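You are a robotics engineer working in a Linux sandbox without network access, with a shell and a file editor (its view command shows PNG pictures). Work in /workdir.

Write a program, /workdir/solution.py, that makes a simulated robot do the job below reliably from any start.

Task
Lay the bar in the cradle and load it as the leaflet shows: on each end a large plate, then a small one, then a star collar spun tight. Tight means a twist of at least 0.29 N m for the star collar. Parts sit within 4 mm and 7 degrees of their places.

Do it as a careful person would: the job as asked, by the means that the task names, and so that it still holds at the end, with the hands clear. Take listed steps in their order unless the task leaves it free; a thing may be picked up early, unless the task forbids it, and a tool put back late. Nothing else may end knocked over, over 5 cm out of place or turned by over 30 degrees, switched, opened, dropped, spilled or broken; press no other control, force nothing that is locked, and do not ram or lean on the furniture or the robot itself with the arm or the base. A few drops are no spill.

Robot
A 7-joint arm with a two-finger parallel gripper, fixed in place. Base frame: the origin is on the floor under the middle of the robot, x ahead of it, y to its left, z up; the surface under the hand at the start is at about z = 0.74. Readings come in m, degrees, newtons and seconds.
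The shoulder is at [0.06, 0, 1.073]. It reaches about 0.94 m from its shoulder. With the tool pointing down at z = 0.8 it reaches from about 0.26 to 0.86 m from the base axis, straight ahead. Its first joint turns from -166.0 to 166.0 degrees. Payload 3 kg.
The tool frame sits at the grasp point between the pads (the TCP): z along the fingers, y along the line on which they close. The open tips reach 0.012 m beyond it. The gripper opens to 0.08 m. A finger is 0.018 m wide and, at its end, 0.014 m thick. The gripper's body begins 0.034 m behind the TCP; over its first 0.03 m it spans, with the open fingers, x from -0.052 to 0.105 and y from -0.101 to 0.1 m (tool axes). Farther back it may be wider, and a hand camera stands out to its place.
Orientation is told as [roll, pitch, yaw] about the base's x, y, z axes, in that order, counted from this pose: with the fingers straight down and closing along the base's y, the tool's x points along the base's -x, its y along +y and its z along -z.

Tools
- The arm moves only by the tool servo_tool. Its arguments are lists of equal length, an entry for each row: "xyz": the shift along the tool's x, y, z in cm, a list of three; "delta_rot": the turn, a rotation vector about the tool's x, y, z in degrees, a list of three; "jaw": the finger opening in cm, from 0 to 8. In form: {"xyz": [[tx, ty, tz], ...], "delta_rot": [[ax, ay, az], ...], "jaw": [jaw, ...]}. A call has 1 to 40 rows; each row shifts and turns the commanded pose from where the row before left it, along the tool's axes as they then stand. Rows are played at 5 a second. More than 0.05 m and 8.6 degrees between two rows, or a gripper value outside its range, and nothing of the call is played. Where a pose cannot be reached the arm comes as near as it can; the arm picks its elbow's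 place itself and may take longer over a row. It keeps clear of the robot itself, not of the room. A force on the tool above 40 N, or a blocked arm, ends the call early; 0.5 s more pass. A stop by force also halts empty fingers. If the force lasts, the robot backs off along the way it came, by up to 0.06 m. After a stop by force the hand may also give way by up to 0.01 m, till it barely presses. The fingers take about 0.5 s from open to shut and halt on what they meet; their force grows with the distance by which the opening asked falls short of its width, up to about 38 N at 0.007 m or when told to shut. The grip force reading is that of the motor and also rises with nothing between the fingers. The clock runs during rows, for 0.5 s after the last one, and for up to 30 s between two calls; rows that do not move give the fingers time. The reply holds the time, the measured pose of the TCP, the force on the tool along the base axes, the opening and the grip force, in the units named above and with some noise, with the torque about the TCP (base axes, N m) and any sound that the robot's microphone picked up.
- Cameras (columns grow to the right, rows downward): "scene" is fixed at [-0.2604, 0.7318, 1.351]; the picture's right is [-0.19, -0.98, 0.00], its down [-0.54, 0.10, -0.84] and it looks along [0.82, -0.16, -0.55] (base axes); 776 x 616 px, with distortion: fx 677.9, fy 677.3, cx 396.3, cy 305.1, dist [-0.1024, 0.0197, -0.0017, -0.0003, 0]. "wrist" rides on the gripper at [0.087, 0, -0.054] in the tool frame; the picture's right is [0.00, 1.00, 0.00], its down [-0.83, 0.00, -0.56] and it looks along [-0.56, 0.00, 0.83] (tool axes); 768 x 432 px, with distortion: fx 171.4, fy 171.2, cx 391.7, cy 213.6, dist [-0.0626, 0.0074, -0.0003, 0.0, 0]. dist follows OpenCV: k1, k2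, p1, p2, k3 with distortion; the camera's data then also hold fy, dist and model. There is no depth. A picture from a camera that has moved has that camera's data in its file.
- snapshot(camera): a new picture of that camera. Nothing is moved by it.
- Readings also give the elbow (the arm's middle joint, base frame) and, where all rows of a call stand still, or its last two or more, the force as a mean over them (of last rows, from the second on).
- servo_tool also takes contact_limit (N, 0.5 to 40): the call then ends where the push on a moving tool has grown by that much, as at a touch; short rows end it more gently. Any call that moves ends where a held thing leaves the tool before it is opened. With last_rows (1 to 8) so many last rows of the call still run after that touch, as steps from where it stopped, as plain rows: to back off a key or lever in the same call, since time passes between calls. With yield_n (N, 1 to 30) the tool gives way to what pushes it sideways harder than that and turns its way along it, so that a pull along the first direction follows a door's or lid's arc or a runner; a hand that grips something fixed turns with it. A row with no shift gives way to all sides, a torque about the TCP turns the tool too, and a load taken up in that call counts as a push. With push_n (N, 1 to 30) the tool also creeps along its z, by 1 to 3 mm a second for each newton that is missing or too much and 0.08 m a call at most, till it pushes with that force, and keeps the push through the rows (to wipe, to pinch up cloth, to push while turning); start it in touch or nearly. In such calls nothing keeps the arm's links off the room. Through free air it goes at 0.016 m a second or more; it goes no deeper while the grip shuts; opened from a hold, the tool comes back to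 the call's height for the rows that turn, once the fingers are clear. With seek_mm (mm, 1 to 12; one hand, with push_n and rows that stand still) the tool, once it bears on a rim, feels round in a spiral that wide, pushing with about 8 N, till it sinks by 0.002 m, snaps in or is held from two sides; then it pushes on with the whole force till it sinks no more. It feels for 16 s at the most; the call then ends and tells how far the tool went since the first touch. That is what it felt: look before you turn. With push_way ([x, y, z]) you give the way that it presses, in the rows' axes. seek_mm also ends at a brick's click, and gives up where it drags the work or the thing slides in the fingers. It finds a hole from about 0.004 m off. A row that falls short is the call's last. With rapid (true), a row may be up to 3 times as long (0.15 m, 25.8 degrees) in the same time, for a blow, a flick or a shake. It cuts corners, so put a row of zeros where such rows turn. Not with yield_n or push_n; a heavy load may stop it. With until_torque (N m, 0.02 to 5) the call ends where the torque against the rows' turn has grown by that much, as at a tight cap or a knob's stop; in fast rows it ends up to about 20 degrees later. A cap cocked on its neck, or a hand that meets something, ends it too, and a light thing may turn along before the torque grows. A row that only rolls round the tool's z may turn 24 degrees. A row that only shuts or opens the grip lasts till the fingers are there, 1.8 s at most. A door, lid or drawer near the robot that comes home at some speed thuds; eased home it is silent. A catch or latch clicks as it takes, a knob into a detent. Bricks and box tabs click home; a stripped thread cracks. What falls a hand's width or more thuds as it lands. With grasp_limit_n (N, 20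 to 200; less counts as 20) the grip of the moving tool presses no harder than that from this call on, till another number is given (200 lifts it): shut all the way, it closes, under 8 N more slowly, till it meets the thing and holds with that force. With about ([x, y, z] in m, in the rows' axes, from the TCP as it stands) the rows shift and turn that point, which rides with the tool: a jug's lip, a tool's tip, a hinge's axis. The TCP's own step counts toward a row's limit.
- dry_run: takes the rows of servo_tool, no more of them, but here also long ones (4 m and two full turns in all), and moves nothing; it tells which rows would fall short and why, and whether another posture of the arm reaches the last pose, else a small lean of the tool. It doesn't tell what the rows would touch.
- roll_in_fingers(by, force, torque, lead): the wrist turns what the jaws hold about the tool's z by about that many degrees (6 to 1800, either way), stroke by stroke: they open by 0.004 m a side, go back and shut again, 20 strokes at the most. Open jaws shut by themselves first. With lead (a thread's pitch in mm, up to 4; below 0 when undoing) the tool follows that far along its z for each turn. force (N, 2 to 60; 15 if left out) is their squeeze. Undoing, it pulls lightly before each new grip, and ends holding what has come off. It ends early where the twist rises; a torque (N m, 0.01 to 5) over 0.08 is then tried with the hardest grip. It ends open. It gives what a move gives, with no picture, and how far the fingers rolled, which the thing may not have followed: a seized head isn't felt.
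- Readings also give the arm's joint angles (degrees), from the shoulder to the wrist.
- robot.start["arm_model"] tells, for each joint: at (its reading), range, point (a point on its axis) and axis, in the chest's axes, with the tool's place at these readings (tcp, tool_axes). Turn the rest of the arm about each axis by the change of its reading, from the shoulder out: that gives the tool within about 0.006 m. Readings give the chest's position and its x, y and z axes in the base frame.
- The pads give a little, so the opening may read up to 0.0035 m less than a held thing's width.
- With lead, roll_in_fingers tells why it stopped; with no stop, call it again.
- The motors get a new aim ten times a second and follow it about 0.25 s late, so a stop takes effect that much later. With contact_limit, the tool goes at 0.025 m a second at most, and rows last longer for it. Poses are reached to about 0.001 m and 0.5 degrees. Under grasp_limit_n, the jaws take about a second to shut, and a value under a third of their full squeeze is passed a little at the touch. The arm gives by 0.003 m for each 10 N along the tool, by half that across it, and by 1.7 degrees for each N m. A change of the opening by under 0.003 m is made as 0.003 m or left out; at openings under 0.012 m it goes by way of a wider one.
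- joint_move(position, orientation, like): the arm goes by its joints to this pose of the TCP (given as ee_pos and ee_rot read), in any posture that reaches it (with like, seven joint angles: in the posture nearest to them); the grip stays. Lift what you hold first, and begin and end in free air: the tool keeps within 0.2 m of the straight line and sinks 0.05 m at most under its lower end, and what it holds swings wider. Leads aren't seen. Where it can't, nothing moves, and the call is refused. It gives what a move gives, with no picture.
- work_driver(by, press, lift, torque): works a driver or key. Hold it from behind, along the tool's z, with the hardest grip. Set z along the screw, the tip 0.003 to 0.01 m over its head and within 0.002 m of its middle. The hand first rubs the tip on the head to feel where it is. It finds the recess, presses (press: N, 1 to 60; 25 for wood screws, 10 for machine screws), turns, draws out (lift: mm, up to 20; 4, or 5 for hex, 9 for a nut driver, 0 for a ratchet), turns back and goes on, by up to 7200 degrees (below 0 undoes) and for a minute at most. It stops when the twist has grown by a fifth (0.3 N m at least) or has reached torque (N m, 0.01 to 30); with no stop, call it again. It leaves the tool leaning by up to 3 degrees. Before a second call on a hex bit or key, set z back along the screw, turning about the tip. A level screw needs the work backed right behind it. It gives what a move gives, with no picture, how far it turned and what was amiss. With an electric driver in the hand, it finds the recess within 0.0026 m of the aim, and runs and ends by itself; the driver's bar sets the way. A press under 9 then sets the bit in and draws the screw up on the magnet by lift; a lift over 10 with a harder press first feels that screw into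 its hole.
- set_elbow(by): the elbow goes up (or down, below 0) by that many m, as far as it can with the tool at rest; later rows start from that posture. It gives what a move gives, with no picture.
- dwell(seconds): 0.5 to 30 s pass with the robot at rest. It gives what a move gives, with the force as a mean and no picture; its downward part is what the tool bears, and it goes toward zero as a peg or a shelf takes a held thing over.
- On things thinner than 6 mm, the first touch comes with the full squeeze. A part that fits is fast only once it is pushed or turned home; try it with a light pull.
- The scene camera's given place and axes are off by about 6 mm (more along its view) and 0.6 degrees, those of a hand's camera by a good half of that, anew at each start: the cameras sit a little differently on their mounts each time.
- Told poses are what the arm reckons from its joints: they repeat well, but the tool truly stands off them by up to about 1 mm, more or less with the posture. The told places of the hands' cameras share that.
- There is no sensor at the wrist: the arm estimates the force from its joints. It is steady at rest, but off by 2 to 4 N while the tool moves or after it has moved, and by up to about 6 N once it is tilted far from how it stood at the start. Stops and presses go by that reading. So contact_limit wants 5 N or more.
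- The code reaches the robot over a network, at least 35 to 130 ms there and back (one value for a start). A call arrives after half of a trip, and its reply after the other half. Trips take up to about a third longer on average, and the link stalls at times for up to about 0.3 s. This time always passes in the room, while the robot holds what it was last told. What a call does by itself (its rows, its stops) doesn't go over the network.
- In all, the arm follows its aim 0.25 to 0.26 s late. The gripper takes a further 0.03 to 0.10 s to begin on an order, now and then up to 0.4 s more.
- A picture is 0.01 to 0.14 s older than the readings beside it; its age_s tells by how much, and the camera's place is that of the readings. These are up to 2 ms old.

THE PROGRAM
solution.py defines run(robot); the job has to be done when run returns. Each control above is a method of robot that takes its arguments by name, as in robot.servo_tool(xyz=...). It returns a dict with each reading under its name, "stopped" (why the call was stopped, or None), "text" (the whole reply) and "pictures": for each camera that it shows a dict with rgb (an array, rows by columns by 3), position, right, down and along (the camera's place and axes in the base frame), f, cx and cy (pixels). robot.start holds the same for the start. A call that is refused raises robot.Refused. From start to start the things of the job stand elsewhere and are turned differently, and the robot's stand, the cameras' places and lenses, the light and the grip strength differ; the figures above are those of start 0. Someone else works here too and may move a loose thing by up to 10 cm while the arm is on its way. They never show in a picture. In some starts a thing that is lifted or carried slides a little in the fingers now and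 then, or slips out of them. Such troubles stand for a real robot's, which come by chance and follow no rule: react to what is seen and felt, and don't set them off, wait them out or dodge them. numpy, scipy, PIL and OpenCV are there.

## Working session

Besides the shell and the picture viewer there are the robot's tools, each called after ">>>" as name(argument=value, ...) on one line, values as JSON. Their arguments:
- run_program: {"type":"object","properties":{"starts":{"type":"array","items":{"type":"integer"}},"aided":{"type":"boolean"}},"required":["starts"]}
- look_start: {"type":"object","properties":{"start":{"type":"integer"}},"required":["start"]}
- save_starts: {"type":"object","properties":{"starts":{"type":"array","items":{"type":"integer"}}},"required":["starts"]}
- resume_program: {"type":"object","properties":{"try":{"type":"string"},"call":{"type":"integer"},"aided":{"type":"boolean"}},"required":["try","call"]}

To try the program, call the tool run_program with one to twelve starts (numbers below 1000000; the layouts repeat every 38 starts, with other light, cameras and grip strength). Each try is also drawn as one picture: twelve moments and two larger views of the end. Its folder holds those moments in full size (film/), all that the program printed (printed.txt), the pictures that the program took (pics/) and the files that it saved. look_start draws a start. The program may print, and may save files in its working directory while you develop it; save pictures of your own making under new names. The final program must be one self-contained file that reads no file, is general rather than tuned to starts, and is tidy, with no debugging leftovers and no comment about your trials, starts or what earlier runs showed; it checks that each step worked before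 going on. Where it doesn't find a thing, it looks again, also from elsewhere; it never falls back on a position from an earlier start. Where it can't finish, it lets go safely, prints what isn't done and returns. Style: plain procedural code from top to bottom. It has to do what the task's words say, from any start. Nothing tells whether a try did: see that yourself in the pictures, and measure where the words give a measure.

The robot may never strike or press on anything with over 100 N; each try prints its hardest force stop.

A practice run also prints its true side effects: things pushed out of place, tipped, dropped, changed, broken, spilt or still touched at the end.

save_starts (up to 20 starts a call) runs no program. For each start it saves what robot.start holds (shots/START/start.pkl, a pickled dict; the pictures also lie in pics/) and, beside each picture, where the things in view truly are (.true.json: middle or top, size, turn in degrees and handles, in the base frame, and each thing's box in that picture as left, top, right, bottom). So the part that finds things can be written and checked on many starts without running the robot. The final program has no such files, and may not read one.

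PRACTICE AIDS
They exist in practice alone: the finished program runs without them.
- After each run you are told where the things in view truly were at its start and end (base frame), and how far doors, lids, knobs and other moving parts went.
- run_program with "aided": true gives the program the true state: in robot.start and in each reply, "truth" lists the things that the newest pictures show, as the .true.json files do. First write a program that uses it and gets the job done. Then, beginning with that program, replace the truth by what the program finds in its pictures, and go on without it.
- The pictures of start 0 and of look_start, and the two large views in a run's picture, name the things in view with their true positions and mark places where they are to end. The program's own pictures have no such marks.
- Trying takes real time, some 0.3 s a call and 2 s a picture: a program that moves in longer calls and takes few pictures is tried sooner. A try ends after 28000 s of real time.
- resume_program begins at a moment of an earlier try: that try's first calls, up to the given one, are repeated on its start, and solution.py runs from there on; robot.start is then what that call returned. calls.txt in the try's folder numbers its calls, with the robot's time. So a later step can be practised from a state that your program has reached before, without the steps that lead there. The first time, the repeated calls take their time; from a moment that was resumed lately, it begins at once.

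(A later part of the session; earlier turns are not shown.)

```bash
cd /workdir && sed -n 420,490p src/f_job.py; cat src/g_run.py src/d_motion.py
```

```text
def load_collar(arm, scene, name):
    """Put a collar on the bar and spin it down its thread to the plates."""
    if scene[name].on != "cradle":
        start_collar(arm, scene, name)
    for batch in range(7):
        view_collar(arm, scene, name)
        if distance_out(scene, name) < SEATS["collar"] + 0.003 and batch >= 3:
            return
        stroke_collar(arm, scene, name, [stroke_range(scene, name)[1]] * 14)
    raise Trouble(f"the {name} does not run down to the plates")


def wring_collar(arm, scene, name, angle, dip, height):
    """Pinch a lobe that dips below the hand's level against the far rim of the small plate, lean on the lobe and
    push down: one finger turns the collar while the other keeps the bar from turning along.
    Gives the least twist (N m) that this has put on the collar."""
    u = outward(scene, name)
    roll = turn(-u, angle)
    across, up = roll @ np.cross(UP, u), roll @ UP
    R = roll @ turn(UP, -9) @ turn(np.cross(UP, u), 20) @ pointing_down(heading(u) + 180)
    p = scene[name].p - 0.001 * u - 0.0055 * across + height * up
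    move(arm, (p + 0.01 * u + 0.05 * up, R), (p + 0.01 * u + 0.022 * up, R), jaw=0.078)
    settle(arm, (p + 0.012 * up, R))
    move(arm, (p, R), step=0.005, rest=1)
    free, aside, lean, twist = np.array(arm.reading["force"]), 0, 0, 0
    if 0.061 < grip(arm, 0) < 0.067:
        for depth in np.arange(0.002, 0.024, 0.002):
            aside += (17 - lean) / 4500
            moved = move(arm, (p - depth * up - aside * across, R), rest=1)
            lean, push = np.array([across, up]) @ (arm.reading["force"] - free)
            on_lobe, on_rim = (arm.reading["grip_force"] + s * lean / 2 for s in (1, -1))
            twist = max(twist, 0.025 * (push - 0.5 * on_rim) + 0.019 * np.radians(dip) * on_lobe)
            if not moved or push > 23 or np.linalg.norm(arm.reading["ee_pos"] - p) > 0.009:
                break
        move(arm, tool_pose(arm.reading), rest=1)
    grip(arm, 0.078)
    move(arm, (p + 0.01 * u + 0.05 * up, R))
    return twist


def tighten_collar(arm, scene, name):
    """Wring a collar till it has borne well over the twist asked for three times."""
    if scene[name].on == "cradle":
        view_collar(arm, scene, name)
    if scene[name].on != "cradle" or distance_out(scene, name) > SEATS["collar"] + 0.003:
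        load_collar(arm, scene, name)
    stack, twists = [name.replace("collar", kind) for kind in SEATS], []
    for dip in (15, 12, 15, 9) * 2:
        low, high = stroke_range(scene, name)
        stroke_collar(arm, scene, name, [high, high, low + dip + 3])
        views = view_collar(arm, scene, name)
        for part, seat in zip(stack, SEATS.values()):
            scene[part].p = scene["bar"].p + seat * outward(scene, name)
        if not measure(views, scene, stack, (4, 2, 0, 0, 0, 0), least=0.25):
            raise Trouble(f"the {name} and its plates do not show on the bar")
        error = wrap(flats_angle(scene, name) - low - dip, 60)
        if abs(error) < 12:
            height = 0.009 - 0.0015 * min(twists.count(0), 2)
            twists.append(wring_collar(arm, scene, name, low + 30 + error, dip, height))
            view_collar(arm, scene, name)
        if sum(twist > 1.4 * TIGHT for twist in twists) == 3:
            return
    if sum(twist > 1.1 * TIGHT for twist in twists) < 2:
        raise Trouble(f"the {name} is not tight")


# ---------------------------------------------------------------- the job

def let_go(arm, scene):
    """Put back what the hand holds, open it and lift it clear."""
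    for name in with_load(scene, "hand")[1:]:
        if arm.reading["width"] > 0.006:
            above = [(at_height(p, HOVER + 0.05), R) for p, R in (arm.aim, arm.taken)]
            move(arm, *way(*above), shifted(arm.taken, 0.04 * UP))
            move(arm, arm.taken, step=0.005, rest=1, contact_limit=10)
        scene[name].p, scene[name].on = arm.aim[0], None
    if arm.jaw == 0:
        grip(arm, min(arm.reading["width"] + 0.016, 0.08))
    move(arm, (at_height(arm.aim[0], max(arm.aim[0][2], 0.92)), arm.aim[1]), step=0.015)


def attempt(arm, scene, step, name):
    """Do a step. Where it goes wrong, find the thing again and start the step anew."""
    thing, cradle, arm.misses = scene[name], scene["cradle"], []
    for tries in range(9):
        try:
            if tries:
                let_go(arm, scene)
                if thing.on != "cradle" or tries % 2 == 0:
                    find_again(arm, scene, name)
                if tries % 3 == 2 and not thing.on and np.linalg.norm((thing.p - cradle.p)[:2]) < 0.155:
                    make_room(arm, scene, name)
            elif np.linalg.norm(cradle.home - cradle.p) > 0.03:
                slide(arm, scene, "cradle", cradle.home - cradle.p)
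            return step(arm, scene, name)
        except (Trouble, arm.robot.Refused) as trouble:
            print(f"Trouble with the {name}: {trouble}.")
    raise Trouble(f"the {name} could not be put in its place")


def run(robot):
    arm = SimpleNamespace(robot=robot, reading=robot.start, aim=tool_pose(robot.start), jaw=0.08,
                          shift=np.zeros(3), hold=None, taken=None, misses=[])
    steps = [("lay", lay_bar, "bar")]
    for verb, step, kind in (("load", load_plate, "large plate"), ("load", load_plate, "small plate"),
                             ("load", load_collar, "collar"), ("tighten", tighten_collar, "collar")):
        steps += [(verb, step, f"{side} {kind}") for side in ("right", "left")]
    scene = {}
    try:
        scene = survey(arm)
        while steps:
            attempt(arm, scene, *steps[0][1:])
            steps.pop(0)
        print("The dumbbell is loaded and both collars are tight.")
    except (Trouble, robot.Refused) as trouble:
        print(f"Stopped: {trouble}. Not done:", ", ".join(f"{verb} the {name}" for verb, _, name in steps))
    let_go(arm, scene)
    move(arm, (at_height(arm.aim[0], 1.0), arm.aim[1]), jaw=0.08)


# ---------------------------------------------------------------- moving
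# A pose is a pair of a point and a rotation matrix. The scene maps names to things, each with its shape,
# its pose (p, R) and what it is on: a stand, the cradle, the hand, or None for the table.
# A grip is a pose of the tool in a thing's own axes, with its cost, the opening on the way in, the width
# when shut, and whether a part can go on the bar in it.
Grip = namedtuple("Grip", "cost p R opening width direct", defaults=(True,))


def tool_pose(reading):
    R = Rotation.from_euler("xyz", reading["ee_rot"], degrees=True).as_matrix() @ TOOL_DOWN
    return np.array(reading["ee_pos"]), R


def shifted(pose, by):
    return pose[0] + by, pose[1]


def move(arm, *poses, jaw=None, step=0.03, rest=0, **options):
    """Go through the poses in straight lines, then rest. False where the arm was stopped or fell short."""
    arm.jaw = arm.jaw if jaw is None else jaw
    (p, R), rows = arm.aim, []
    for goal, attitude in poses:
        angle = np.degrees(Rotation.from_matrix(R.T @ attitude).magnitude())
        for left in range(int(max(np.linalg.norm(goal - p) / step, angle / 7.6)) + 1, 0, -1):
            shift = np.round(100 * R.T @ (goal - p) / left, 2)
            spin = np.round(Rotation.from_matrix(R.T @ attitude).as_rotvec(degrees=True) / left, 2)
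            rows.append((shift.tolist(), spin.tolist()))
            p, R = p + R @ shift / 100, R @ rotation(spin)
    rows += [([0, 0, 0], [0, 0, 0])] * rest
    arm.aim = p, R
    for first in range(0, len(rows), 40):
        xyz, spins = map(list, zip(*rows[first:first + 40]))
        arm.reading = arm.robot.servo_tool(xyz=xyz, delta_rot=spins, jaw=[100 * arm.jaw] * len(xyz), **options)
        if arm.reading["stopped"] or "out of reach" in arm.reading["text"]:
            arm.aim = tool_pose(arm.reading)
            return False
    return True


def grip(arm, opening):
    move(arm, jaw=opening, rest=2)
    return arm.reading["width"]


def settle(arm, pose, **options):
    """Go to a pose in free air and take out what the readings show to be left over."""
    for _ in range(2):
        arrived = move(arm, pose, rest=1, **options)
        arm.aim = tool_pose(arm.reading)
        if not arrived:
            return False
    return True


def shortfall(arm, pose, direction):
    return (pose[0] - tool_pose(arm.reading)[0]) @ direction


def wrist_room(pose):
    """What is left of the arm's stretch (m) at a pose, and the roll of the wrist (degrees) there."""
    p, R = pose
    x, y, z = (SHOULDER - p + 0.207 * R[:, 2]) @ R
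    return 0.708 - np.hypot(z, np.hypot(x, y) - 0.088), 45 + wrap(heading((x, y)) - 45)


def fingers(opening, width):
    """The room that the fingers take as they close from the opening to the width."""
    return [box(-0.009, 0.009, s * width / 2, s * (opening / 2 + 0.014), -0.034, 0.012) for s in SIDES]


def with_load(scene, base):
    return [base] + [name for name, thing in scene.items() if thing.on == base]


def solids_of(scene, but=()):
    return [solid for name, t in scene.items() if name not in but for solid in placed(t.shape, t.p, t.R)]


def obstacles(scene, but=()):
    """Points on and between the corners of the things that are not in the hand."""
    solids = solids_of(scene, [*but, *with_load(scene, "hand")])
    points = np.vstack([np.zeros(3)] + [c + part * (np.roll(c, k, 0) - c) for _, c in solids
                                        for k in (1, 2, len(c) // 2) for part in np.arange(0, 1, 0.15)])
    return points[np.unique(np.round(points / 0.005), axis=0, return_index=True)[1]]


def clearance(points, pose, bodies, floor=TABLE):
    """The least gap (below 0: overlap) between the points or the floor and boxes that ride with the tool."""
    p, R = pose
    local, gaps = (points - p) @ R, []
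    for body in bodies:
        beyond = np.maximum(body.min(0) - local, local - body.max(0))
        gaps += [(np.linalg.norm(beyond.clip(0), axis=1) + beyond.max(1).clip(None, 0)).min(),
                 (p[2] + body @ R[2]).min() - floor]
    return min(gaps)


def choose(scene, name, grips, misses):
    """The cheapest of the grips that is in reach, clear of other things and unlike the attitudes that missed."""
    thing, points = scene[name], obstacles(scene, but=[name])

    def merit(choice):
        pose = thing.p + thing.R @ choice.p, thing.R @ choice.R
        stretch, roll = wrist_room(pose)
        fault = min(0, stretch + 0.004, (142 - abs(roll - 45)) / 1000, clearance(points, pose, HAND) - 0.006,
                    clearance(points, pose, fingers(choice.opening, choice.width)))
        alike = sum(np.trace(R.T @ pose[1]) > 2.9 for R in misses)
        return 1e4 * fault - choice.cost - 0.02 * abs(roll - 20) - 60 * alike

    return max(grips, key=merit)


def way(start, goal):
    """Poses from one to the other, with the wrist turning the way round that its joint allows."""
    ends = []
    for p, R in (start, goal):
        lean = swing(-UP, R[:, 2])
        yaw = heading(-rotation(-lean) @ R[:, 0])
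        ends.append(np.array([*p, *lean, bearing(p) + 45 + wrap(yaw - bearing(p) - 45)]))
    change = ends[1] - ends[0]
    count = int(max(np.linalg.norm(change[:3]) / 0.028, np.linalg.norm(change[3:]) / 7)) + 2
    return [(x[:3], rotation(x[3:6]) @ pointing_down(x[6])) for x in np.linspace(*ends, count)]


def travel(arm, scene, goal, jaw=None):
    """Go to a pose by the lowest way that keeps the hand and its load clear of everything."""
    half = max(arm.reading["width"], jaw or 0) / 2 + 0.02
    bodies = HAND + [box(-0.01, 0.01, -half, half, -0.034, 0.012)]
    for thing in scene.values():
        if thing.on == "hand":
            bodies += [corners for _, corners in placed(thing.shape, *arm.hold)]
    points = obstacles(scene)
    wanted = min(0.015, clearance(points, arm.aim, bodies), clearance(points, goal, bodies)) - 0.002
    for lift in np.arange(0, 0.15, 0.02):
        poses = way(shifted(arm.aim, lift * UP), shifted(goal, lift * UP))
        if min(clearance(points, pose, bodies) for pose in poses) > max(wanted, 0.004):
            break
    if not move(arm, *poses, goal, jaw=jaw, rest=1):
        raise Trouble(arm.reading["stopped"] or "the place is out of reach")
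    arm.aim = tool_pose(arm.reading)
```

```bash
cd /workdir && cat src/e_scene.py
```

```text
# ---------------------------------------------------------------- keeping track of things

def look(arm):
    view = make_view(arm.robot.snapshot(camera="wrist")["pictures"]["wrist"], arm.shift)
    half = arm.reading["width"] / 2
    fingers = [("finger", box(-0.01, 0.01, s * half, s * (half + 0.018), -0.034, 0.012)) for s in SIDES]
    view["fingers"] = placed(fingers, *tool_pose(arm.reading))
    return view


def joint_shape(scene, names):
    """The things as one shape, in the axes of the first."""
    first = scene[names[0]]
    return [solid for name in names
            for solid in placed(scene[name].shape, (scene[name].p - first.p) @ first.R, first.R.T @ scene[name].R)]


def put(scene, names, p, R):
    """Give the first thing this pose, and take the others along."""
    origin, change = scene[names[0]].p, R @ scene[names[0]].R.T
    for name in names:
        scene[name].p = p + change @ (scene[name].p - origin)
        scene[name].R = Rotation.from_matrix(change @ scene[name].R).as_matrix()


def measure(views, scene, names, freedom, least=0.33, **options):
    """Fit things that move as one, and note their new pose if enough of their rim was seen."""
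    first, others = scene[names[0]], solids_of(scene, but=[*names, "leaflet"])
    seen, p, R = best_fit(views, joint_shape(scene, names), first.p, first.R, freedom, others, **options)
    if seen > least:
        put(scene, names, p, R)
    return seen > least


def lookouts(centre):
    """Poses from which the wrist camera sees the table about a place, from three sides."""
    az = bearing(centre)
    middle = at_height(SHOULDER + level(az) * np.clip(reach(centre) - 0.12, 0.45, 0.68), 1.0)
    return [(middle + level(az + 90) * 0.1 * s, pointing_down(az + 50 * s)) for s in (-1, 0, 1)]


def look_round(arm, scene, centre):
    """Look at a place from three sides. An elbow that has swung aside is brought back up on the way."""
    views = []
    if abs(arm.reading["joint angles"][2]) > 40:
        arm.reading = arm.robot.set_elbow(by=0.3)
    for pose in lookouts(centre):
        travel(arm, scene, pose)
        if abs(arm.reading["joint angles"][2]) > 55:
            arm.reading = arm.robot.joint_move(position=arm.reading["ee_pos"], orientation=arm.reading["ee_rot"],
                                               like=[bearing(pose[0]), 10, 0, 120, 0, 55, 0])
            arm.aim = tool_pose(arm.reading)
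        views.append(look(arm))
    return views


def look_closely(arm, scene, place):
    az, views = bearing(place), []
    for yaw in (-80, 0, 80):
        travel(arm, scene, (at_height(SHOULDER + level(az) * min(reach(place), 0.78), 0.9), pointing_down(az + yaw)))
        views.append(look(arm))
    return views


def locate(arm, scene, base, views=None, least=0.42):
    """Bring up to date the place of a thing on the table and its load. Where it has gone, look round for it."""
    names, thing = with_load(scene, base), scene[base]
    views = views or [look(arm)]
    if measure(views, scene, names, (4, 4, 0, 0, 0, 3), least, axes=np.eye(3)):
        return views
    attitudes = [turn(UP, a) @ thing.R for a in range(-60, 61, 10)]
    found = find(views, joint_shape(scene, names), thing.p, 0.14, attitudes)
    if not found:
        views = look_round(arm, scene, thing.p)
        found = find(views, joint_shape(scene, names), thing.p, 0.25, attitudes, count=6)
    if not found:
        raise Trouble(f"the {base} was not found")
    put(scene, names, *found[0][1:])
    return views


def hover(arm, scene, name, grips):
    """Hold the hand over a thing, freshly measured from there. Gives the grip and the pose in which to take it."""
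    thing = scene[name]
    for least in (0.42, 0.38, 0.34, 0.3, 0.26):
        choice = choose(scene, name, grips, arm.misses)
        above = at_height(thing.p + thing.R @ choice.p, HOVER), thing.R @ choice.R
        travel(arm, scene, above, jaw=choice.opening)
        views = locate(arm, scene, thing.on or name, least=least)
        if thing.on and not measure(views, scene, [name], (1, 3, 0, 5, 0, 2), spans=(6, 4, 3, 2, 2)):
            raise Trouble(f"the {name} is not in its place")
        if len(views) == 1 and np.linalg.norm((thing.p + thing.R @ choice.p - above[0])[:2]) < 0.015:
            return choice, (thing.p + thing.R @ choice.p, thing.R @ choice.R)
    raise Trouble(f"the {name} could not be pinned down")


def outward(scene, name):
    """The direction from the middle of the cradle to the end that a part belongs on."""
    u = scene["cradle"].R[:, 0]
    leftward = u * np.sign(u @ level(bearing(scene["cradle"].p) + 90))
    return leftward if name.startswith("left") else -leftward


def likely_places(views, scene, shape, centre, radius):
    """Places about a centre where a shape's material shows and no known thing accounts for it, best first."""
    material, steps = shape[0][0], np.arange(-radius - 0.1, radius + 0.1, 0.004)
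    grid = at_height(centre, 0.762) + lattice(steps, steps, [0])
    known = [solid for solid in solids_of(scene) if solid[0] in (material, "black")]
    votes, seen = 0, 0
    for view in views:
        free = np.ones_like(view["glints"], np.float32)
        for _, rim, _, _ in silhouettes(view, known + view["fingers"]):
            if (project(view, rim) != -1).all():
                cv2.fillConvexPoly(free, project(view, rim).astype(np.int32), 0)
        pixels = project(view, grid)
        weight = in_view(view, pixels) * sample(cv2.erode(free, np.ones((7, 7))), pixels)
        votes += weight * np.sqrt(sample(view["maps"].get(material, view["glints"]), pixels))
        seen += weight
    x, y, _ = ((grid - scene["leaflet"].p) @ scene["leaflet"].R).T
    agreed = ((votes / np.maximum(seen, 2)) ** 4 * ((abs(x) > 0.22) | (y < 0))).reshape(len(steps), -1)
    size = np.ptp(corners_of([solid for solid in shape if solid[0] == material]), axis=0).max()
    distance = np.linalg.norm((grid - centre)[:, :2], axis=1)
    score = (gaussian_filter(agreed, size / 0.016) - gaussian_filter(agreed, size / 0.004)).ravel()
    score *= np.exp(-distance / 0.4) * (distance < radius) * (reach(grid) < 0.95)
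    places = []
    while score.max() > 0.04 and len(places) < 3:
        places.append(grid[score.argmax()])
        score[np.linalg.norm(grid - places[-1], axis=1) < size] = 0
    return places


def note_pose(scene, name, p, R):
    """Note how a thing was found: on the bar, back in its slot, or loose."""
    thing, (side, _, kind) = scene[name], name.partition(" ")
    R = R @ turn(UP, 180 * (R[2, 0] < 0))
    R = max((R @ turn(AXIS, a) for a in range(0, 360, 60 if thing.shape is COLLAR else 3)), key=lambda R: R[2, 2])
    thing.p, thing.R, thing.on = p, R, None
    if kind:
        bar, stand, axis = scene["bar"], scene[f"{side} stand"], R[:, 0]
        for base, centre in (("cradle", bar.p + (p - bar.p) @ bar.R[:, 0] * bar.R[:, 0]),
                             (f"{side} stand", stand.p + stand.R @ SLOTS[kind])):
            u = scene[base].R[:, 0] * np.sign(scene[base].R[:, 0] @ axis)
            if np.linalg.norm(p - centre) < 0.005 and u @ axis > 0.97:
                thing.p, thing.R, thing.on = centre, rotation(swing(axis, u)) @ R, base
        half = corners_of(thing.shape)[:, 0].max()
        if axis @ UP > 0.98 and p[2] < TABLE + half + 0.003:
            thing.p, thing.R = at_height(p, TABLE + half), rotation(swing(axis, UP)) @ R


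def find_again(arm, scene, name):
    """Search about its last known place for a thing that has fallen or gone astray, last of all on the bar."""
    thing, cradle = scene[name], scene["cradle"]
    rest = {other: scene[other] for other in scene if other != name}
    seats = at_height(cradle.p, BAR_HEIGHT) + np.outer(np.arange(-0.02, 0.021, 0.002) + 0.09 * (name != "bar"),
                                                       outward(scene, name))
    on_bar = [(seats[10], [(seats, cradle.R)])] * int(np.linalg.norm(seats[10] - thing.p) < 0.06)
    for aside in (0, 0.2, -0.2):
        views = look_round(arm, rest, thing.p + aside * level(bearing(thing.p) + 90))
        for place, seeds in [(place, []) for place in likely_places(views, rest, thing.shape, thing.p, 0.35)] + on_bar:
            views = look_closely(arm, rest, place)
            place = (likely_places(views, rest, thing.shape, place, 0.04) + [place])[0]
            seen, p, R = any_pose(views, thing.shape, place, solids_of(rest, but=["leaflet"]), seeds)
            if seen > 0.43:
                return note_pose(scene, name, p, R)
    raise Trouble(f"the {name} was not found")


def find_leaflet(views, scene):
    """The leaflet stands behind the cradle. Its room is how far before it the table is known to reach."""
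    across = heading(scene["right stand"].p - scene["left stand"].p)
    spots = [lattice(np.arange(x, x + 0.08, 0.005), np.arange(0.06, 0.17, 0.004), [0])
             for x in np.arange(-0.24, 0.2, 0.08)]
    attitudes = [turn(UP, across + a) for a in range(-20, 21, 2)]
    _, p, R = max((best_match(views, LEAFLET, scene["cradle"].p + part @ R.T, R) for R in attitudes for part in spots),
                  key=lambda f: f[0])
    return SimpleNamespace(shape=LEAFLET, p=p, R=R, on=None, room=(p - scene["bar"].p) @ R[:, 1])


def survey(arm):
    """Find the cradle, the bar, the two stands with their parts and the leaflet, and set the wrist camera right."""
    scene, pictures = {}, dict(arm.robot.start["pictures"])
    first = pictures["wrist"]
    for attempt in range(4):
        views = [make_view(picture) for picture in pictures.values()]
        score, centre, _ = search(views, CRADLE, np.array([0.4, 0.2, TABLE]), 0.8, HEADINGS[:18], count=6)[0]
        if score > 0.28:
            break
        p = at_height(arm.aim[0], 1.1)
        travel(arm, scene, (p, pointing_down(bearing(p) + 60 * (attempt - 1))))
        pictures = {camera: arm.robot.snapshot(camera=camera)["pictures"][camera] for camera in pictures}
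    else:
        raise Trouble("the cradle was not found")
    pictures = [view["picture"] for view in look_round(arm, scene, centre)]
    arm.shift = camera_shift([first] + pictures, *tool_pose(arm.reading))
    views = [make_view(picture, arm.shift) for picture in pictures]
    loaded = LARGE + placed(SMALL, SLOTS["small plate"] - SLOTS["large plate"]) + placed(STAND, -SLOTS["large plate"])
    for aside in (-0.12, 0.12, None):
        cradles = find(views, CRADLE, centre, 0.15, HEADINGS[:18])
        bars = find(views, BAR, at_height(centre, 0.762), 0.35, HEADINGS[:18], count=6)
        stands = find(views, loaded, centre + SLOTS["large plate"][2] * UP, 0.55)[:2]
        if cradles and bars and len(stands) == 2:
            break
        if aside is None:
            raise Trouble("the cradle, the bar and both stands were not all found")
        views = look_round(arm, scene, centre + aside * level(bearing(centre) + 90))
    scene["cradle"] = SimpleNamespace(shape=CRADLE, p=cradles[0][1], R=cradles[0][2], on=None, home=cradles[0][1])
    scene["bar"] = SimpleNamespace(shape=BAR, p=bars[0][1], R=bars[0][2], on=None)
    for side, (_, p, R) in zip(("right", "left"), sorted(stands, key=lambda stand: bearing(stand[1]))):
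        p = p - R @ SLOTS["large plate"]
        scene[f"{side} stand"] = SimpleNamespace(shape=STAND, p=p, R=R, on=None)
        for kind, shape in (("large plate", LARGE), ("small plate", SMALL), ("collar", COLLAR)):
            scene[f"{side} {kind}"] = SimpleNamespace(shape=shape, p=p + R @ SLOTS[kind], R=R, on=f"{side} stand")
    scene["leaflet"] = find_leaflet(views, scene)
    return scene
```

```bash
cd /workdir && cat src/c_vision.py
```

```text
# ---------------------------------------------------------------- seeing

def ramp(x, zero, one):
    return np.clip((x - zero) / (one - zero), 0, 1)


def make_view(picture, shift=np.zeros(3)):
    """A picture with its camera, moved by shift along its own axes, and maps: of each material's colour,
    of the edges (complex, their direction doubled) and of the grey glints by which chrome shows."""
    rgb = picture["rgb"].astype(np.float32) + 4
    grey = rgb.mean(2)
    low, high = np.percentile(grey, [55, 90])
    rgb /= np.median(rgb[(grey >= low) & (grey <= high)], 0)
    log = np.log(cv2.GaussianBlur(rgb, (0, 0), 0.9))
    red, blue, light = log[..., 0] - log[..., 1], log[..., 2] - log[..., 1], log[..., 1]
    neutral = ramp(blue, -0.13, -0.07) * ramp(red, 0.11, 0.06)
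    maps = {
        "teal": ramp(red, -0.2, -0.32),
        "orange": ramp(red, 0.26, 0.36),
        "green": ramp(red, -0.05, -0.1) * ramp(red, -0.32, -0.22) * ramp(light, -0.1, -0.25),
        "black": ramp(light, -0.55, -0.8) * ramp(red, -0.12, -0.07) * neutral,
        "wood": ramp(blue, -0.07, -0.13) * ramp(red, 0.36, 0.26) * ramp(light, -0.25, -0.45),
    }
    down, right = np.gradient(log, axis=(0, 1))
    slope = right + 1j * down
    plain = slope[..., 1] * cv2.erode(neutral * ramp(red, -0.11, -0.06), np.ones((3, 3)))
    busy = gaussian_filter(abs(plain) ** 2, 4) - abs(gaussian_filter(plain ** 2, 4))
    axes = np.array([picture["right"], picture["down"], picture["along"]])
    return {"eye": np.array(picture["position"]) + shift @ axes, "axes": axes, "picture": picture, "maps": maps,
            "rgb": cv2.GaussianBlur(rgb, (0, 0), 0.6), "last_row": 325 if picture["f"] < 400 else grey.shape[0],
            "edges": (slope ** 2).mean(2) / ((abs(slope) ** 2).mean(2) + 0.015 ** 2),
            "glints": ramp(np.sqrt(abs(busy)), 0.006, 0.042), "fingers": []}


def project(view, points):
    lens = view["picture"]
    q = (points - view["eye"]) @ view["axes"].T
    depth = np.maximum(q[..., 2], 1e-3)
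    x, y = q[..., 0] / depth, q[..., 1] / depth
    k1, k2, p1, p2, k3 = lens["dist"]
    r2 = x * x + y * y
    gain = 1 + r2 * (k1 + r2 * (k2 + r2 * k3))
    pixels = np.stack([lens["f"] * (x * gain + 2 * p1 * x * y + p2 * (r2 + 2 * x * x)) + lens["cx"],
                       lens["fy"] * (y * gain + p1 * (r2 + 2 * y * y) + 2 * p2 * x * y) + lens["cy"]], -1)
    return np.where((r2 < 7)[..., None], pixels, -1.0)


def in_view(view, pixels):
    return (pixels > 1).all(-1) & (pixels < [view["rgb"].shape[1] - 2, view["last_row"] - 2]).all(-1)


def sample(image, pixels):
    return map_coordinates(image, [pixels[..., 1], pixels[..., 0]], order=1, mode="nearest")


def camera_shift(pictures, p, R):
    """How far the wrist camera is off its told place, from where the open pads show. p, R: the last tool pose."""
    grey = np.max([g / np.median(g) for g in (picture["rgb"].mean(2) for picture in pictures)], 0)
    seen = []
    for left in (260, 395):
        part = cv2.GaussianBlur(grey, (0, 0), 0.6)[240:325, left:left + 135]
        square = np.ones((5, 5))
        dark = cv2.morphologyEx((part < 0.62).astype(np.uint8), cv2.MORPH_OPEN, square)
        count, labels, stats, _ = cv2.connectedComponentsWithStats(dark)
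        if count < 2:
            raise Trouble("the finger pads do not show")
        pad = labels == 1 + stats[1:, cv2.CC_STAT_AREA].argmax()
        black, white = np.median(part[pad]), np.maximum(cv2.dilate(part, square), 0.7)
        weight = cv2.dilate(pad.astype(np.uint8), square) * ramp((part - black) / (white - black), 0.7, 0.3)
        rows, columns = np.indices(part.shape)
        seen += [left + np.average(columns, weights=weight), 240 + np.average(rows, weights=weight)]
    view = make_view(pictures[-1])
    return least_squares(lambda shift: project(view, p + PADS @ R.T - shift @ view["axes"]).ravel() - seen,
                         np.zeros(3), x_scale=1e-3).x


def silhouettes(view, solids):
    """For each solid in front of the camera: its material, rim corners, their flat image, and its distance."""
    found = []
    for material, corners in solids:
        q = (corners - view["eye"]) @ view["axes"].T
        if q[:, 2].min() > 0.01:
            flat = view["picture"]["f"] * q[:, :2] / q[:, 2:]
            ring = cv2.convexHull(flat.astype(np.float32), returnPoints=False).ravel()
            ring = np.append(ring, ring[0])
            found.append((material, corners[ring], flat[ring], np.linalg.norm(q.mean(0))))
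    return found


def outline(view, solids, others=()):
    """Points on the visible rim of the solids, with their pixel normals, material by material."""
    own = silhouettes(view, solids)
    covers = own + silhouettes(view, list(others) + view["fingers"])
    found = []
    for material, corners, flat, _ in own:
        run = np.append(0, np.cumsum(np.linalg.norm(np.diff(flat, axis=0), axis=1)))
        marks = np.linspace(0, run[-1], int(np.clip(run[-1] / 2.5, 12, 150)), endpoint=False) + 0.3
        points, ahead = (np.stack([np.interp(m, run, c) for c in corners.T], 1) for m in (marks, marks + 0.05))
        q = (points - view["eye"]) @ view["axes"].T
        spots = view["picture"]["f"] * q[:, :2] / q[:, 2:]
        pixels = project(view, points)
        keep = in_view(view, pixels) & (points[:, 2] > TABLE + 0.004)
        low, high = flat.min(0), flat.max(0)
        for other, _, rim, distance in covers:
            if rim is not flat and (rim.min(0) < high).all() and (rim.max(0) > low).all():
                side = np.diff(rim, axis=0)
                inward = np.stack([-side[:, 1], side[:, 0]], 1) / (np.linalg.norm(side, axis=1)[:, None] + 1e-9)
                covered = (spots @ inward.T - (rim[:-1] * inward).sum(1)).min(1) > -1.0
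                keep &= ~(covered & ((other == material) | (distance < np.linalg.norm(q, axis=1))))
        tangent = project(view, ahead) - pixels
        normal = np.stack([tangent[:, 1], -tangent[:, 0]], 1) / (np.linalg.norm(tangent, axis=1)[:, None] + 1e-12)
        found.append((material, points[keep], normal[keep]))
    return found


def edge_offsets(view, material, pixels, normals, span):
    """How far along each normal the material's edge lies, and how clear that edge is."""
    steps = np.arange(-span - 3, span + 3.01, 0.5)
    line = pixels[:, None] + steps[None, :, None] * normals[:, None]
    colour = np.stack([sample(view["rgb"][..., k], line) for k in range(3)], -1)
    slope = np.linalg.norm(colour[:, 7:-5] - colour[:, 5:-7], axis=-1)
    clear = np.zeros_like(slope)
    clear[:, 1:-1] = (slope[:, 1:-1] >= slope[:, :-2]) & (slope[:, 1:-1] > slope[:, 2:])
    clear *= ramp(slope / colour[:, 6:-6].mean(-1), 0.025, 0.12)
    if material in TRAITS:
        weights, least, drop = TRAITS[material]
        trait = np.log(colour) @ weights
        inside = np.maximum(trait[:, :-12], trait[:, 2:-10])
        clear *= ramp(inside, 0.5 * least, least) * (0.15 + 0.85 * ramp(inside - trait[:, 12:], 0.2 * drop, drop))
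    best = (clear * (0.2 + slope) * np.exp(-0.7 * (steps[6:-6] / span) ** 2)).argmax(1).clip(1, slope.shape[1] - 2)
    a, b, c = (slope[np.arange(len(best)), best + k] for k in (-1, 0, 1))
    fine = np.clip(0.25 * (a - c) / np.minimum(a - 2 * b + c, -1e-6), -0.25, 0.25)
    return steps[6:-6][best] + fine, clear[np.arange(len(best)), best]


def fit(views, shape, p, R, freedom, others, spans, axes=None):
    """Move a shape onto the edges in the views. Gives how much of its rim was seen there, and its pose.

    freedom is the doubt in the first guess along (mm) and about (degrees) the axes, by default its own."""
    scale = np.array(freedom, float) * np.repeat([0.001, np.pi / 180], 3)
    state, share = np.zeros(6), 0.0
    for span in spans:
        frame = R if axes is None else axes
        slopes, errors, weights = [np.zeros((0, 6))], [[]], [[]]
        for view in views:
            for material, points, normals in outline(view, placed(shape, p, R), others):
                pixels = project(view, points)
                offset, clear = edge_offsets(view, material, pixels, normals, span)
                moves = list(frame.T) + [np.cross(axis, points - p) for axis in frame.T]
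                slopes.append(np.stack([((project(view, points + 1e-5 * m) - pixels) * normals).sum(1) / 1e-5
                                        for m in moves], 1) * scale)
                errors.append(offset)
                weights.append(clear)
        slopes, errors, weights = (np.concatenate(x) for x in (slopes, errors, weights))
        if len(errors) < 10:
            return 0.0, p, R
        step = np.zeros(6)
        for spread in np.geomspace(span, 0.25 * span, 6):
            w = weights / (1 + ((errors - slopes @ step) / spread) ** 2) ** 2
            step = np.linalg.solve(slopes.T @ (slopes * w[:, None]) + 4 * np.eye(6),
                                   slopes.T @ (w * errors) - 4 * state)
        state += step
        p, R = p + frame @ (step * scale)[:3], Rotation.from_rotvec(frame @ (step * scale)[3:]).as_matrix() @ R
        share = np.mean((weights > 0.25) & (abs(errors - slopes @ step) < 1.0))
    return (share + best_match(views, shape, p[None], R, others)[0]) / 2, p, R


def best_fit(views, shape, p, R, freedom, others=(), spans=(10, 8, 6, 4, 3, 2, 2), axes=None, shifts=()):
    """Fit from the first guess and, unless that is clearly right, from the shifts and from all doubtful sides."""
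    first = fit(views, shape, p, R, freedom, others, spans, axes)
    if first[0] > 0.66:
        return first
    sides = [s * 0.0015 * doubt * axis for doubt, axis in zip(freedom, (R if axes is None else axes).T)
             for s in SIDES if doubt >= 2]
    more = [fit(views, shape, p + shift, R, freedom, others, spans[-5:], axes) for shift in [*shifts, *sides]]
    return max([first] + more, key=lambda f: f[0] + 0.03 * (f is first))


def contrast(view, shape, spots, R):
    """For each spot: the sum over the shape's rim of its colour just inside less just outside, and the count."""
    middle = spots.mean(0)
    margin = max(2.0, 0.005 * view["picture"]["f"] / np.linalg.norm(middle - view["eye"]))
    total, count = np.zeros(len(spots)), 0
    for material, points, normals in outline(view, placed(shape, middle, R)):
        if material in view["maps"]:
            pixels = project(view, spots[:, None] + points[::3] - middle)
            inside, outside = (sample(view["maps"][material], pixels + s * margin * normals[::3]) for s in SIDES)
            total, count = total + (inside - outside).sum(1), count + pixels.shape[1]
    return total, count


def search(views, shape, centre, radius, attitudes, count=4):
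    """The likeliest poses of a shape about a centre and at its height, by colour alone, best first."""
    size = np.ptp(shape[0][1], axis=0).max()
    steps = np.arange(-radius - size, radius + size, 0.006)
    grid = centre + np.stack(np.meshgrid(steps, steps, [0.0]), -1)[:, :, 0]
    pixels = [project(view, grid) for view in views]
    seen = np.array([in_view(view, px) for view, px in zip(views, pixels)])
    colour = np.array([sample(view["maps"].get(shape[0][0], view["glints"]), px) for view, px in zip(views, pixels)])
    agreed = ((colour * seen).sum(0) / np.maximum(seen.sum(0), min(2, len(views)))) ** 2
    rough = cv2.GaussianBlur(agreed, (0, 0), 2.5) - cv2.GaussianBlur(agreed, (0, 0), size / 0.012)
    rough[(np.linalg.norm(grid - centre, axis=-1) > radius) | (reach(grid) > 0.93)] = -1
    found = []
    for _ in range(count):
        distance = np.linalg.norm(grid - grid.reshape(-1, 3)[rough.argmax()], axis=-1)
        spots, scores = grid[distance < 0.5 * size], []
        for R in attitudes:
            totals, counts = zip(*(contrast(view, shape, spots, R) for view in views))
            scores.append(sum(totals) / max(sum(counts), 15))
        k, n = np.unravel_index(np.argmax(scores), np.shape(scores))
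        rough[(distance < 0.4 * size) | (np.linalg.norm(grid - spots[n], axis=-1) < 0.7 * size)] = -1
        found.append((scores[k][n], spots[n], attitudes[k]))
    found.sort(key=lambda f: -f[0])
    return [f for i, f in enumerate(found) if all(np.linalg.norm(f[1] - g[1]) > 0.7 * size for g in found[:i])]


def find(views, shape, centre, radius, attitudes=HEADINGS, count=4):
    """Poses of a shape that stands on the table, found by colour and borne out by its edges, best first."""
    found = [best_fit(views, shape, p, R, (5, 5, 0, 0, 0, 6), spans=(6, 5, 4, 3, 2, 2))
             for score, p, R in search(views, shape, centre, radius, attitudes, count) if score > 0.2]
    return sorted((f for f in found if f[0] > 0.37), key=lambda f: -f[0])


def best_match(views, shape, spots, R, others=()):
    """The spot at which a shape's rim and bore lie most along the edges in the views: the score and the pose."""
    middle, total, count = spots.mean(0), np.zeros(len(spots)), 20 * len(views)
    for view in views:
        face = corners_of(shape)[:, 0].max() * np.sign((view["eye"] - middle) @ R[:, 0])
        bore = [("bore", lathe(BORE, face, face))] * int(abs(face) < 0.01)
        for _, points, normals in sum((outline(view, placed(part, middle, R), others) for part in (shape, bore)), []):
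            pixels = project(view, spots[:, None] + points - middle)
            seen = in_view(view, pixels)
            columns, rows = np.moveaxis(np.round(pixels).astype(int) * seen[..., None], -1, 0)
            total += ((view["edges"][rows, columns] * seen) @ (normals @ [1, -1j]) ** 2).real
            count += len(points)
    return total.max() / count, spots[total.argmax()], R


def any_pose(views, shape, place, others, seeds):
    """How a fallen shape lies or leans about a place, unless one of the seeds (spots, attitude) does better."""
    corners = corners_of(shape)
    if shape is BAR:
        attitudes = [turn(UP, a) @ turn(ACROSS, tilt) for tilt in (0, 6, 15) for a in range(0, 360, 8)]
    else:
        attitudes = [turn(UP, a) @ turn(ACROSS, tilt) for tilt, step in ((90, 360), (70, 60), (45, 30), (22, 24), (0, 20))
                     for a in range(0, 360 if tilt else 180, step)]
    steps, fine = np.arange(-0.016, 0.017, 0.002), np.arange(-2, 3) * 0.0012
    seeds = seeds + [(at_height(place, TABLE + lift - (corners @ R[2]).min()) + lattice(steps, steps, [0]), R)
                     for R in attitudes for lift in (0.001, 0.009, 0.02)]
    found = [best_match(views, shape, spots, R @ turn(AXIS, a))
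             for spots, R in seeds for a in ((0, 20, 40) if shape is COLLAR else (0,))]
    for keep, size in ((10, 9), (5, 5), (3, 5)):
        found = [max((best_match(views, shape, p + lattice(fine, fine, fine), R @ rotation(size * axis))
                      for axis in (0 * UP, *np.eye(3), *-np.eye(3))), key=lambda f: f[0])
                 for _, p, R in sorted(found, key=lambda f: -f[0])[:keep]]
    return max((fit(views, shape, p, R, (3, 3, 3, 6, 6, 6), others, (3, 3, 2, 2)) for _, p, R in found),
               key=lambda f: f[0])
```

```bash
cd /workdir && cat tools/exp_bore.py; cat tools/sub.py; cat tools/dev.py; ls; ls runs 2>/dev/null | tail -5
```

```text
VARIANTS = [dict(depth=0.012, open=0.0031, axial=True), dict(depth=0.012, open=0.0031, axial=False),
            dict(depth=0.012, open=0.005, axial=True), dict(depth=0.014, open=0.004, axial=True)]
_find_again = find_again
def find_again(arm, scene, name):
    thing = scene[name]
    if abs(arm.reading["joint angles"][2]) > 40: arm.reading = arm.robot.set_elbow(by=0.3)
    travel(arm, scene, lookouts(thing.p)[1]); D["thud"] = "thud" in arm.reading["text"]
    if abs(arm.reading["joint angles"][2]) > 55:
        arm.reading = arm.robot.joint_move(position=arm.reading["ee_pos"], orientation=arm.reading["ee_rot"], like=[bearing(thing.p), 10, 0, 120, 0, 55, 0]); arm.aim = tool_pose(arm.reading)
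    arm.robot.snapshot(camera="wrist")
    T = D["truth"]; T = (T["things"] if isinstance(T, dict) else T)
    t = min([t for t in T if "large" in t["name"]], key=lambda t: np.linalg.norm((t["centre"] - scene["right large plate"].p)[:2]) * -1)
    D["t"] = t; D["moved"] = np.linalg.norm((t["centre"] - thing.p)[:2])
    if abs(t["tilt"] - 90) < 3: note_pose(scene, name, np.array(t["centre"]), turn(UP, t["yaw"] + 90))
    elif abs(t["tilt"] - 90) > 88: note_pose(scene, name, np.array(t["centre"]), turn(ACROSS, -90))
    else: thing.p = np.array(t["centre"]); _find_again(arm, scene, name)
def topple(arm, scene, name):
    thing = scene[name]; u = level(heading(thing.R[:, 0])); pts = obstacles(scene, [name])
    u = max((u, -u), key=lambda u: min(0.09, np.linalg.norm((pts - thing.p - 0.05 * u)[:, :2], axis=1).min(), on_table(scene, thing.p + 0.05 * u) + 0.03))
    R = pointing_down(bearing(thing.p) + 20 + wrap(heading(u) + 90 - bearing(thing.p) - 20, 180))
    a = at_height(thing.p - 0.032 * u, 0.83)
    travel(arm, scene, (at_height(a, HOVER), R), jaw=0)
    move(arm, (a, R)); move(arm, (a + 0.03 * u, R), (at_height(a + 0.03 * u, HOVER), R), step=0.01)
    thing.p = thing.p + 0.05 * u; find_again(arm, scene, name)
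def experiment(robot):
    arm = SimpleNamespace(robot=robot, reading=robot.start, aim=tool_pose(robot.start), jaw=0.08,
                          shift=np.zeros(3), hold=None, taken=None, misses=[])
    scene = survey(arm); name = "left large plate"; out = []; D["notes"] = []
    k0 = int(1e5 * abs(scene["bar"].p[0])) % 4
    try:
        lay_bar(arm, scene, "bar")
        take(arm, scene, name, BAR_HEIGHT); set_down(arm, scene, name)
        for k in range(k0, k0 + 8):
            V.update(VARIANTS[k % 4]); arm.misses = []; seeks = D.get("seeks", 0)
            if abs(scene[name].R[2, 0]) < 0.3: topple(arm, scene, name)
            try:
                direct = take(arm, scene, name, BAR_HEIGHT); set_down(arm, scene, name)
                res = "%s%s%.0f%s" % ("pinch " * direct, "UP" if abs(D["t"]["tilt"] - 90) < 3 else "fell", 1e3 * D["moved"], "thud" * D["thud"])
            except Trouble as t:
                res = str(t)[12:30]; let_go(arm, scene); find_again(arm, scene, name)
            out.append("V%d%s:%s@%d" % (k % 4, "s" * (D.get("seeks", 0) - seeks), res, D["calls"]))
    finally: builtins.print(" ".join(out))
_move = move
def move(arm, *a, **k):
    if "seek_mm" in k: D["seeks"] = D.get("seeks", 0) + 1
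    return _move(arm, *a, **k)
def sub(f,a,b):
    s=open(f).read(); assert s.count(a)==1,(f,a,s.count(a)); open(f,'w').write(s.replace(a,b))
def between(f,a,b,new):
    s=open(f).read(); i=s.index(a); j=s.index(b,i) if b else len(s); open(f,'w').write(s[:i]+new+s[j:])


# ======================= dev only =======================
import pickle, traceback, builtins, time as _time, base64
np.set_printoptions(precision=4, suppress=True, linewidth=200)
D = {"truth": None, "calls": 0, "pics": 2, "fits": []}
def log(*a):
    with open("log.txt", "a") as f: builtins.print(*a, file=f)
def print(*a):
    if "notes" in D and str(a[0]).startswith("Trouble"): D["notes"].append("!" + a[0].split(": ", 1)[1].replace("the ", "").replace("right ", "").replace("left ", "")[:28] + "@%d" % D["calls"])
    else: builtins.print(*a)
    log("PRINT", *a)
class Spy:
    def __init__(s, r): s.r = r; s.start = r.start; s.Refused = r.Refused
    def __getattr__(s, k):
        def call(**kw):
            r = getattr(s.r, k)(**kw); D["calls"] += 1
            if "truth" in r and k == "snapshot": D["truth"] = r["truth"]
            if k == "snapshot":
                r["pictures"][kw["camera"]]["call"] = D["calls"]; log("  [%d] snap %s" % (D["calls"], kw["camera"])); return r
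            extra = [l for l in r["text"].split("\n") if not l.startswith(("t:", "ee_", "force:", "wrist_t", "width", "grip_f", "joint", "elbow", "chest", "pictures", "stopped in", "stops so", "mean f"))]
            log("  [%d] %s n%d j%.1f t%.0f p" % (D["calls"], k[:5], len(kw.get("xyz", [])), kw.get("jaw", [0])[0], r["t"]), r["ee_pos"], r["ee_rot"], "F", r["force"], "w", r["width"], r["grip_force"], "q", np.round(r["joint angles"]).astype(int).tolist(), ("STOP " + r["stopped"][:150]) if r["stopped"] else "", " | ".join(extra)[:300])
            return r
        return call
def truth_of(name, p):
    key = {"large plate": "large", "small plate": "small"}.get(name.split(" ", 1)[-1], name.split(" ")[-1])
    T = D["truth"]; T = (T["things"] if isinstance(T, dict) else T) or []
    T = [t for t in T if key in t["name"]]
    return min(T, key=lambda t: np.linalg.norm((t["centre"] - p)[:2])) if T else None
def err(name, thing):
    t = truth_of(name, thing.p)
    if not t: return "%s at %s yaw %.1f" % (name, thing.p, heading(thing.R[:, 0]))
    d = (thing.p - t["centre"]) * 1e3; flat = name.endswith(("cradle", "stand")); u = unit(thing.R[:, 0] * [1, 1, 0] + 1e-9)
    return "%s err ax %.1f lat %.1f z %.1f yaw %.1f tilt %s" % (name, d @ u, d @ np.cross(UP, u), 0 if flat else d[2], wrap(heading(u) - t["yaw"] - (0 if flat else 90), 180), t["tilt"])
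_fit = best_fit
def best_fit(*a, **k):
    r = _fit(*a, **k); D["share"] = r[0]; D.setdefault("shares", []).append(r[0]); return r
_measure = measure
def measure(views, scene, names, freedom, *a, **k):
    before = pickle.dumps(scene); p0 = scene[names[0]].p
    D["shares"] = []
    ok = _measure(views, scene, names, freedom, *a, **k)
    D["fits"].append(dict(calls=[v["picture"].get("call") for v in views], shift=D["arm"].shift, fingers=[v["fingers"] for v in views], before=before, after=pickle.dumps(scene), names=names, freedom=freedom, k=k, truth=D["truth"], share=D["share"]))
    log("MEASURE#%d" % (len(D["fits"]) - 1), ok, "/".join("%.2f" % s for s in D["shares"]), "moved %.1f" % (1e3 * np.linalg.norm(scene[names[0]].p - p0)), "; ".join(err(n, scene[n]) for n in names[:2]))
    return ok
_any_pose = any_pose
def any_pose(views, shape, place, others, seeds):
    score, p, R = r = _any_pose(views, shape, place, others, seeds)
    t = truth_of({id(BAR): "bar", id(LARGE): "a large plate", id(SMALL): "a small plate", id(COLLAR): "a collar"}[id(shape)], p)
    tilt = np.degrees(np.arccos(abs(R[2, 0])))
    log("POSE %.2f" % score, p, "tilt %.0f" % tilt, "true", t and (np.round(1e3 * (p - t["centre"])), t["tilt"]))
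    if "notes" in D: D["notes"].append("[%.2f z%.0f t%.0f r%.2f e%.0f]" % (score, 1e3 * (p[2] - TABLE), tilt, reach(p), 1e3 * np.linalg.norm(p - t["centre"]) if t else -1))
    D.setdefault("poses", []).append(dict(calls=[v["picture"].get("call") for v in views], shift=D["arm"].shift, fingers=[v["fingers"] for v in views], shape=shape, place=place, others=others, seeds=seeds, true=t, found=r))
    pickle.dump(D["poses"], open("poses.pkl", "wb"))
    return r
_choose = choose
def choose(scene, name, grips, misses):
    g = _choose(scene, name, grips, misses); t = scene[name]; pose = t.p + t.R @ g.p, t.R @ g.R; pts = obstacles(scene, [name])
    log("CHOOSE", name, t.on, "cost %.0f" % g.cost, "hand %.1f fingers %.1f" % (1e3 * clearance(pts, pose, HAND), 1e3 * clearance(pts, pose, fingers(g.opening, g.width))), "stretch %.3f roll %.0f" % wrist_room(pose), "lean %.0f" % np.degrees(np.arccos(min(1, -pose[1][2, 2]))))
    return g
def traced(f):
    def g(*a, **k):
        if a and hasattr(a[0], "robot"): D["arm"] = a[0]
        log(">>", f.__name__, *[x for x in a if isinstance(x, (str, int, float))], "call", D["calls"])
        if f.__name__ in CHECKPOINTS and len(a) > 1:
            pickle.dump(({k: v for k, v in vars(a[0]).items() if k not in ("robot", "reading")}, a[1:]), open("state_%d.pkl" % D["calls"], "wb"))
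        r = f(*a, **k)
        if f.__name__ == "survey":
            for n, t in r.items(): log("   ", err(n, t))
        elif f.__name__ in ("find", "search"): log("<<", f.__name__, [(round(x[0], 2), x[1].round(3).tolist(), round(heading(x[2][:, 0]))) for x in r])
        elif isinstance(r, (float, int, bool, str)): log("<<", f.__name__, r)
        if f.__name__ == "wring_collar": D.setdefault("twists", []).append("%s%.2f" % (a[2][0], r))
        return r
    return g
CHECKPOINTS = ("lay_bar", "load_plate", "load_collar", "tighten_collar", "find_again", "set_down")
for _n in CHECKPOINTS + ("survey", "take", "start_on_bar", "view_collar", "stroke_collar", "wring_collar", "look_round", "find", "search", "let_go"):
    if _n in globals(): globals()[_n] = traced(globals()[_n])
_run = run
def run(robot):
    t0 = _time.time()
    try: (globals().get("experiment") or _run)(Spy(robot))
    except Exception: print(traceback.format_exc()[-700:])
    finally:
        pickle.dump(D["fits"], open("fits.pkl", "wb")); print("calls", D["calls"], "real %.0f" % (_time.time() - t0), *D.get("twists", []))
__pycache__
build.sh
exp.py
out
pics
runs
shots
solution.py
src
start0
tools
056_start21
056_start24
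056_start29
056_start33
056_start36
```

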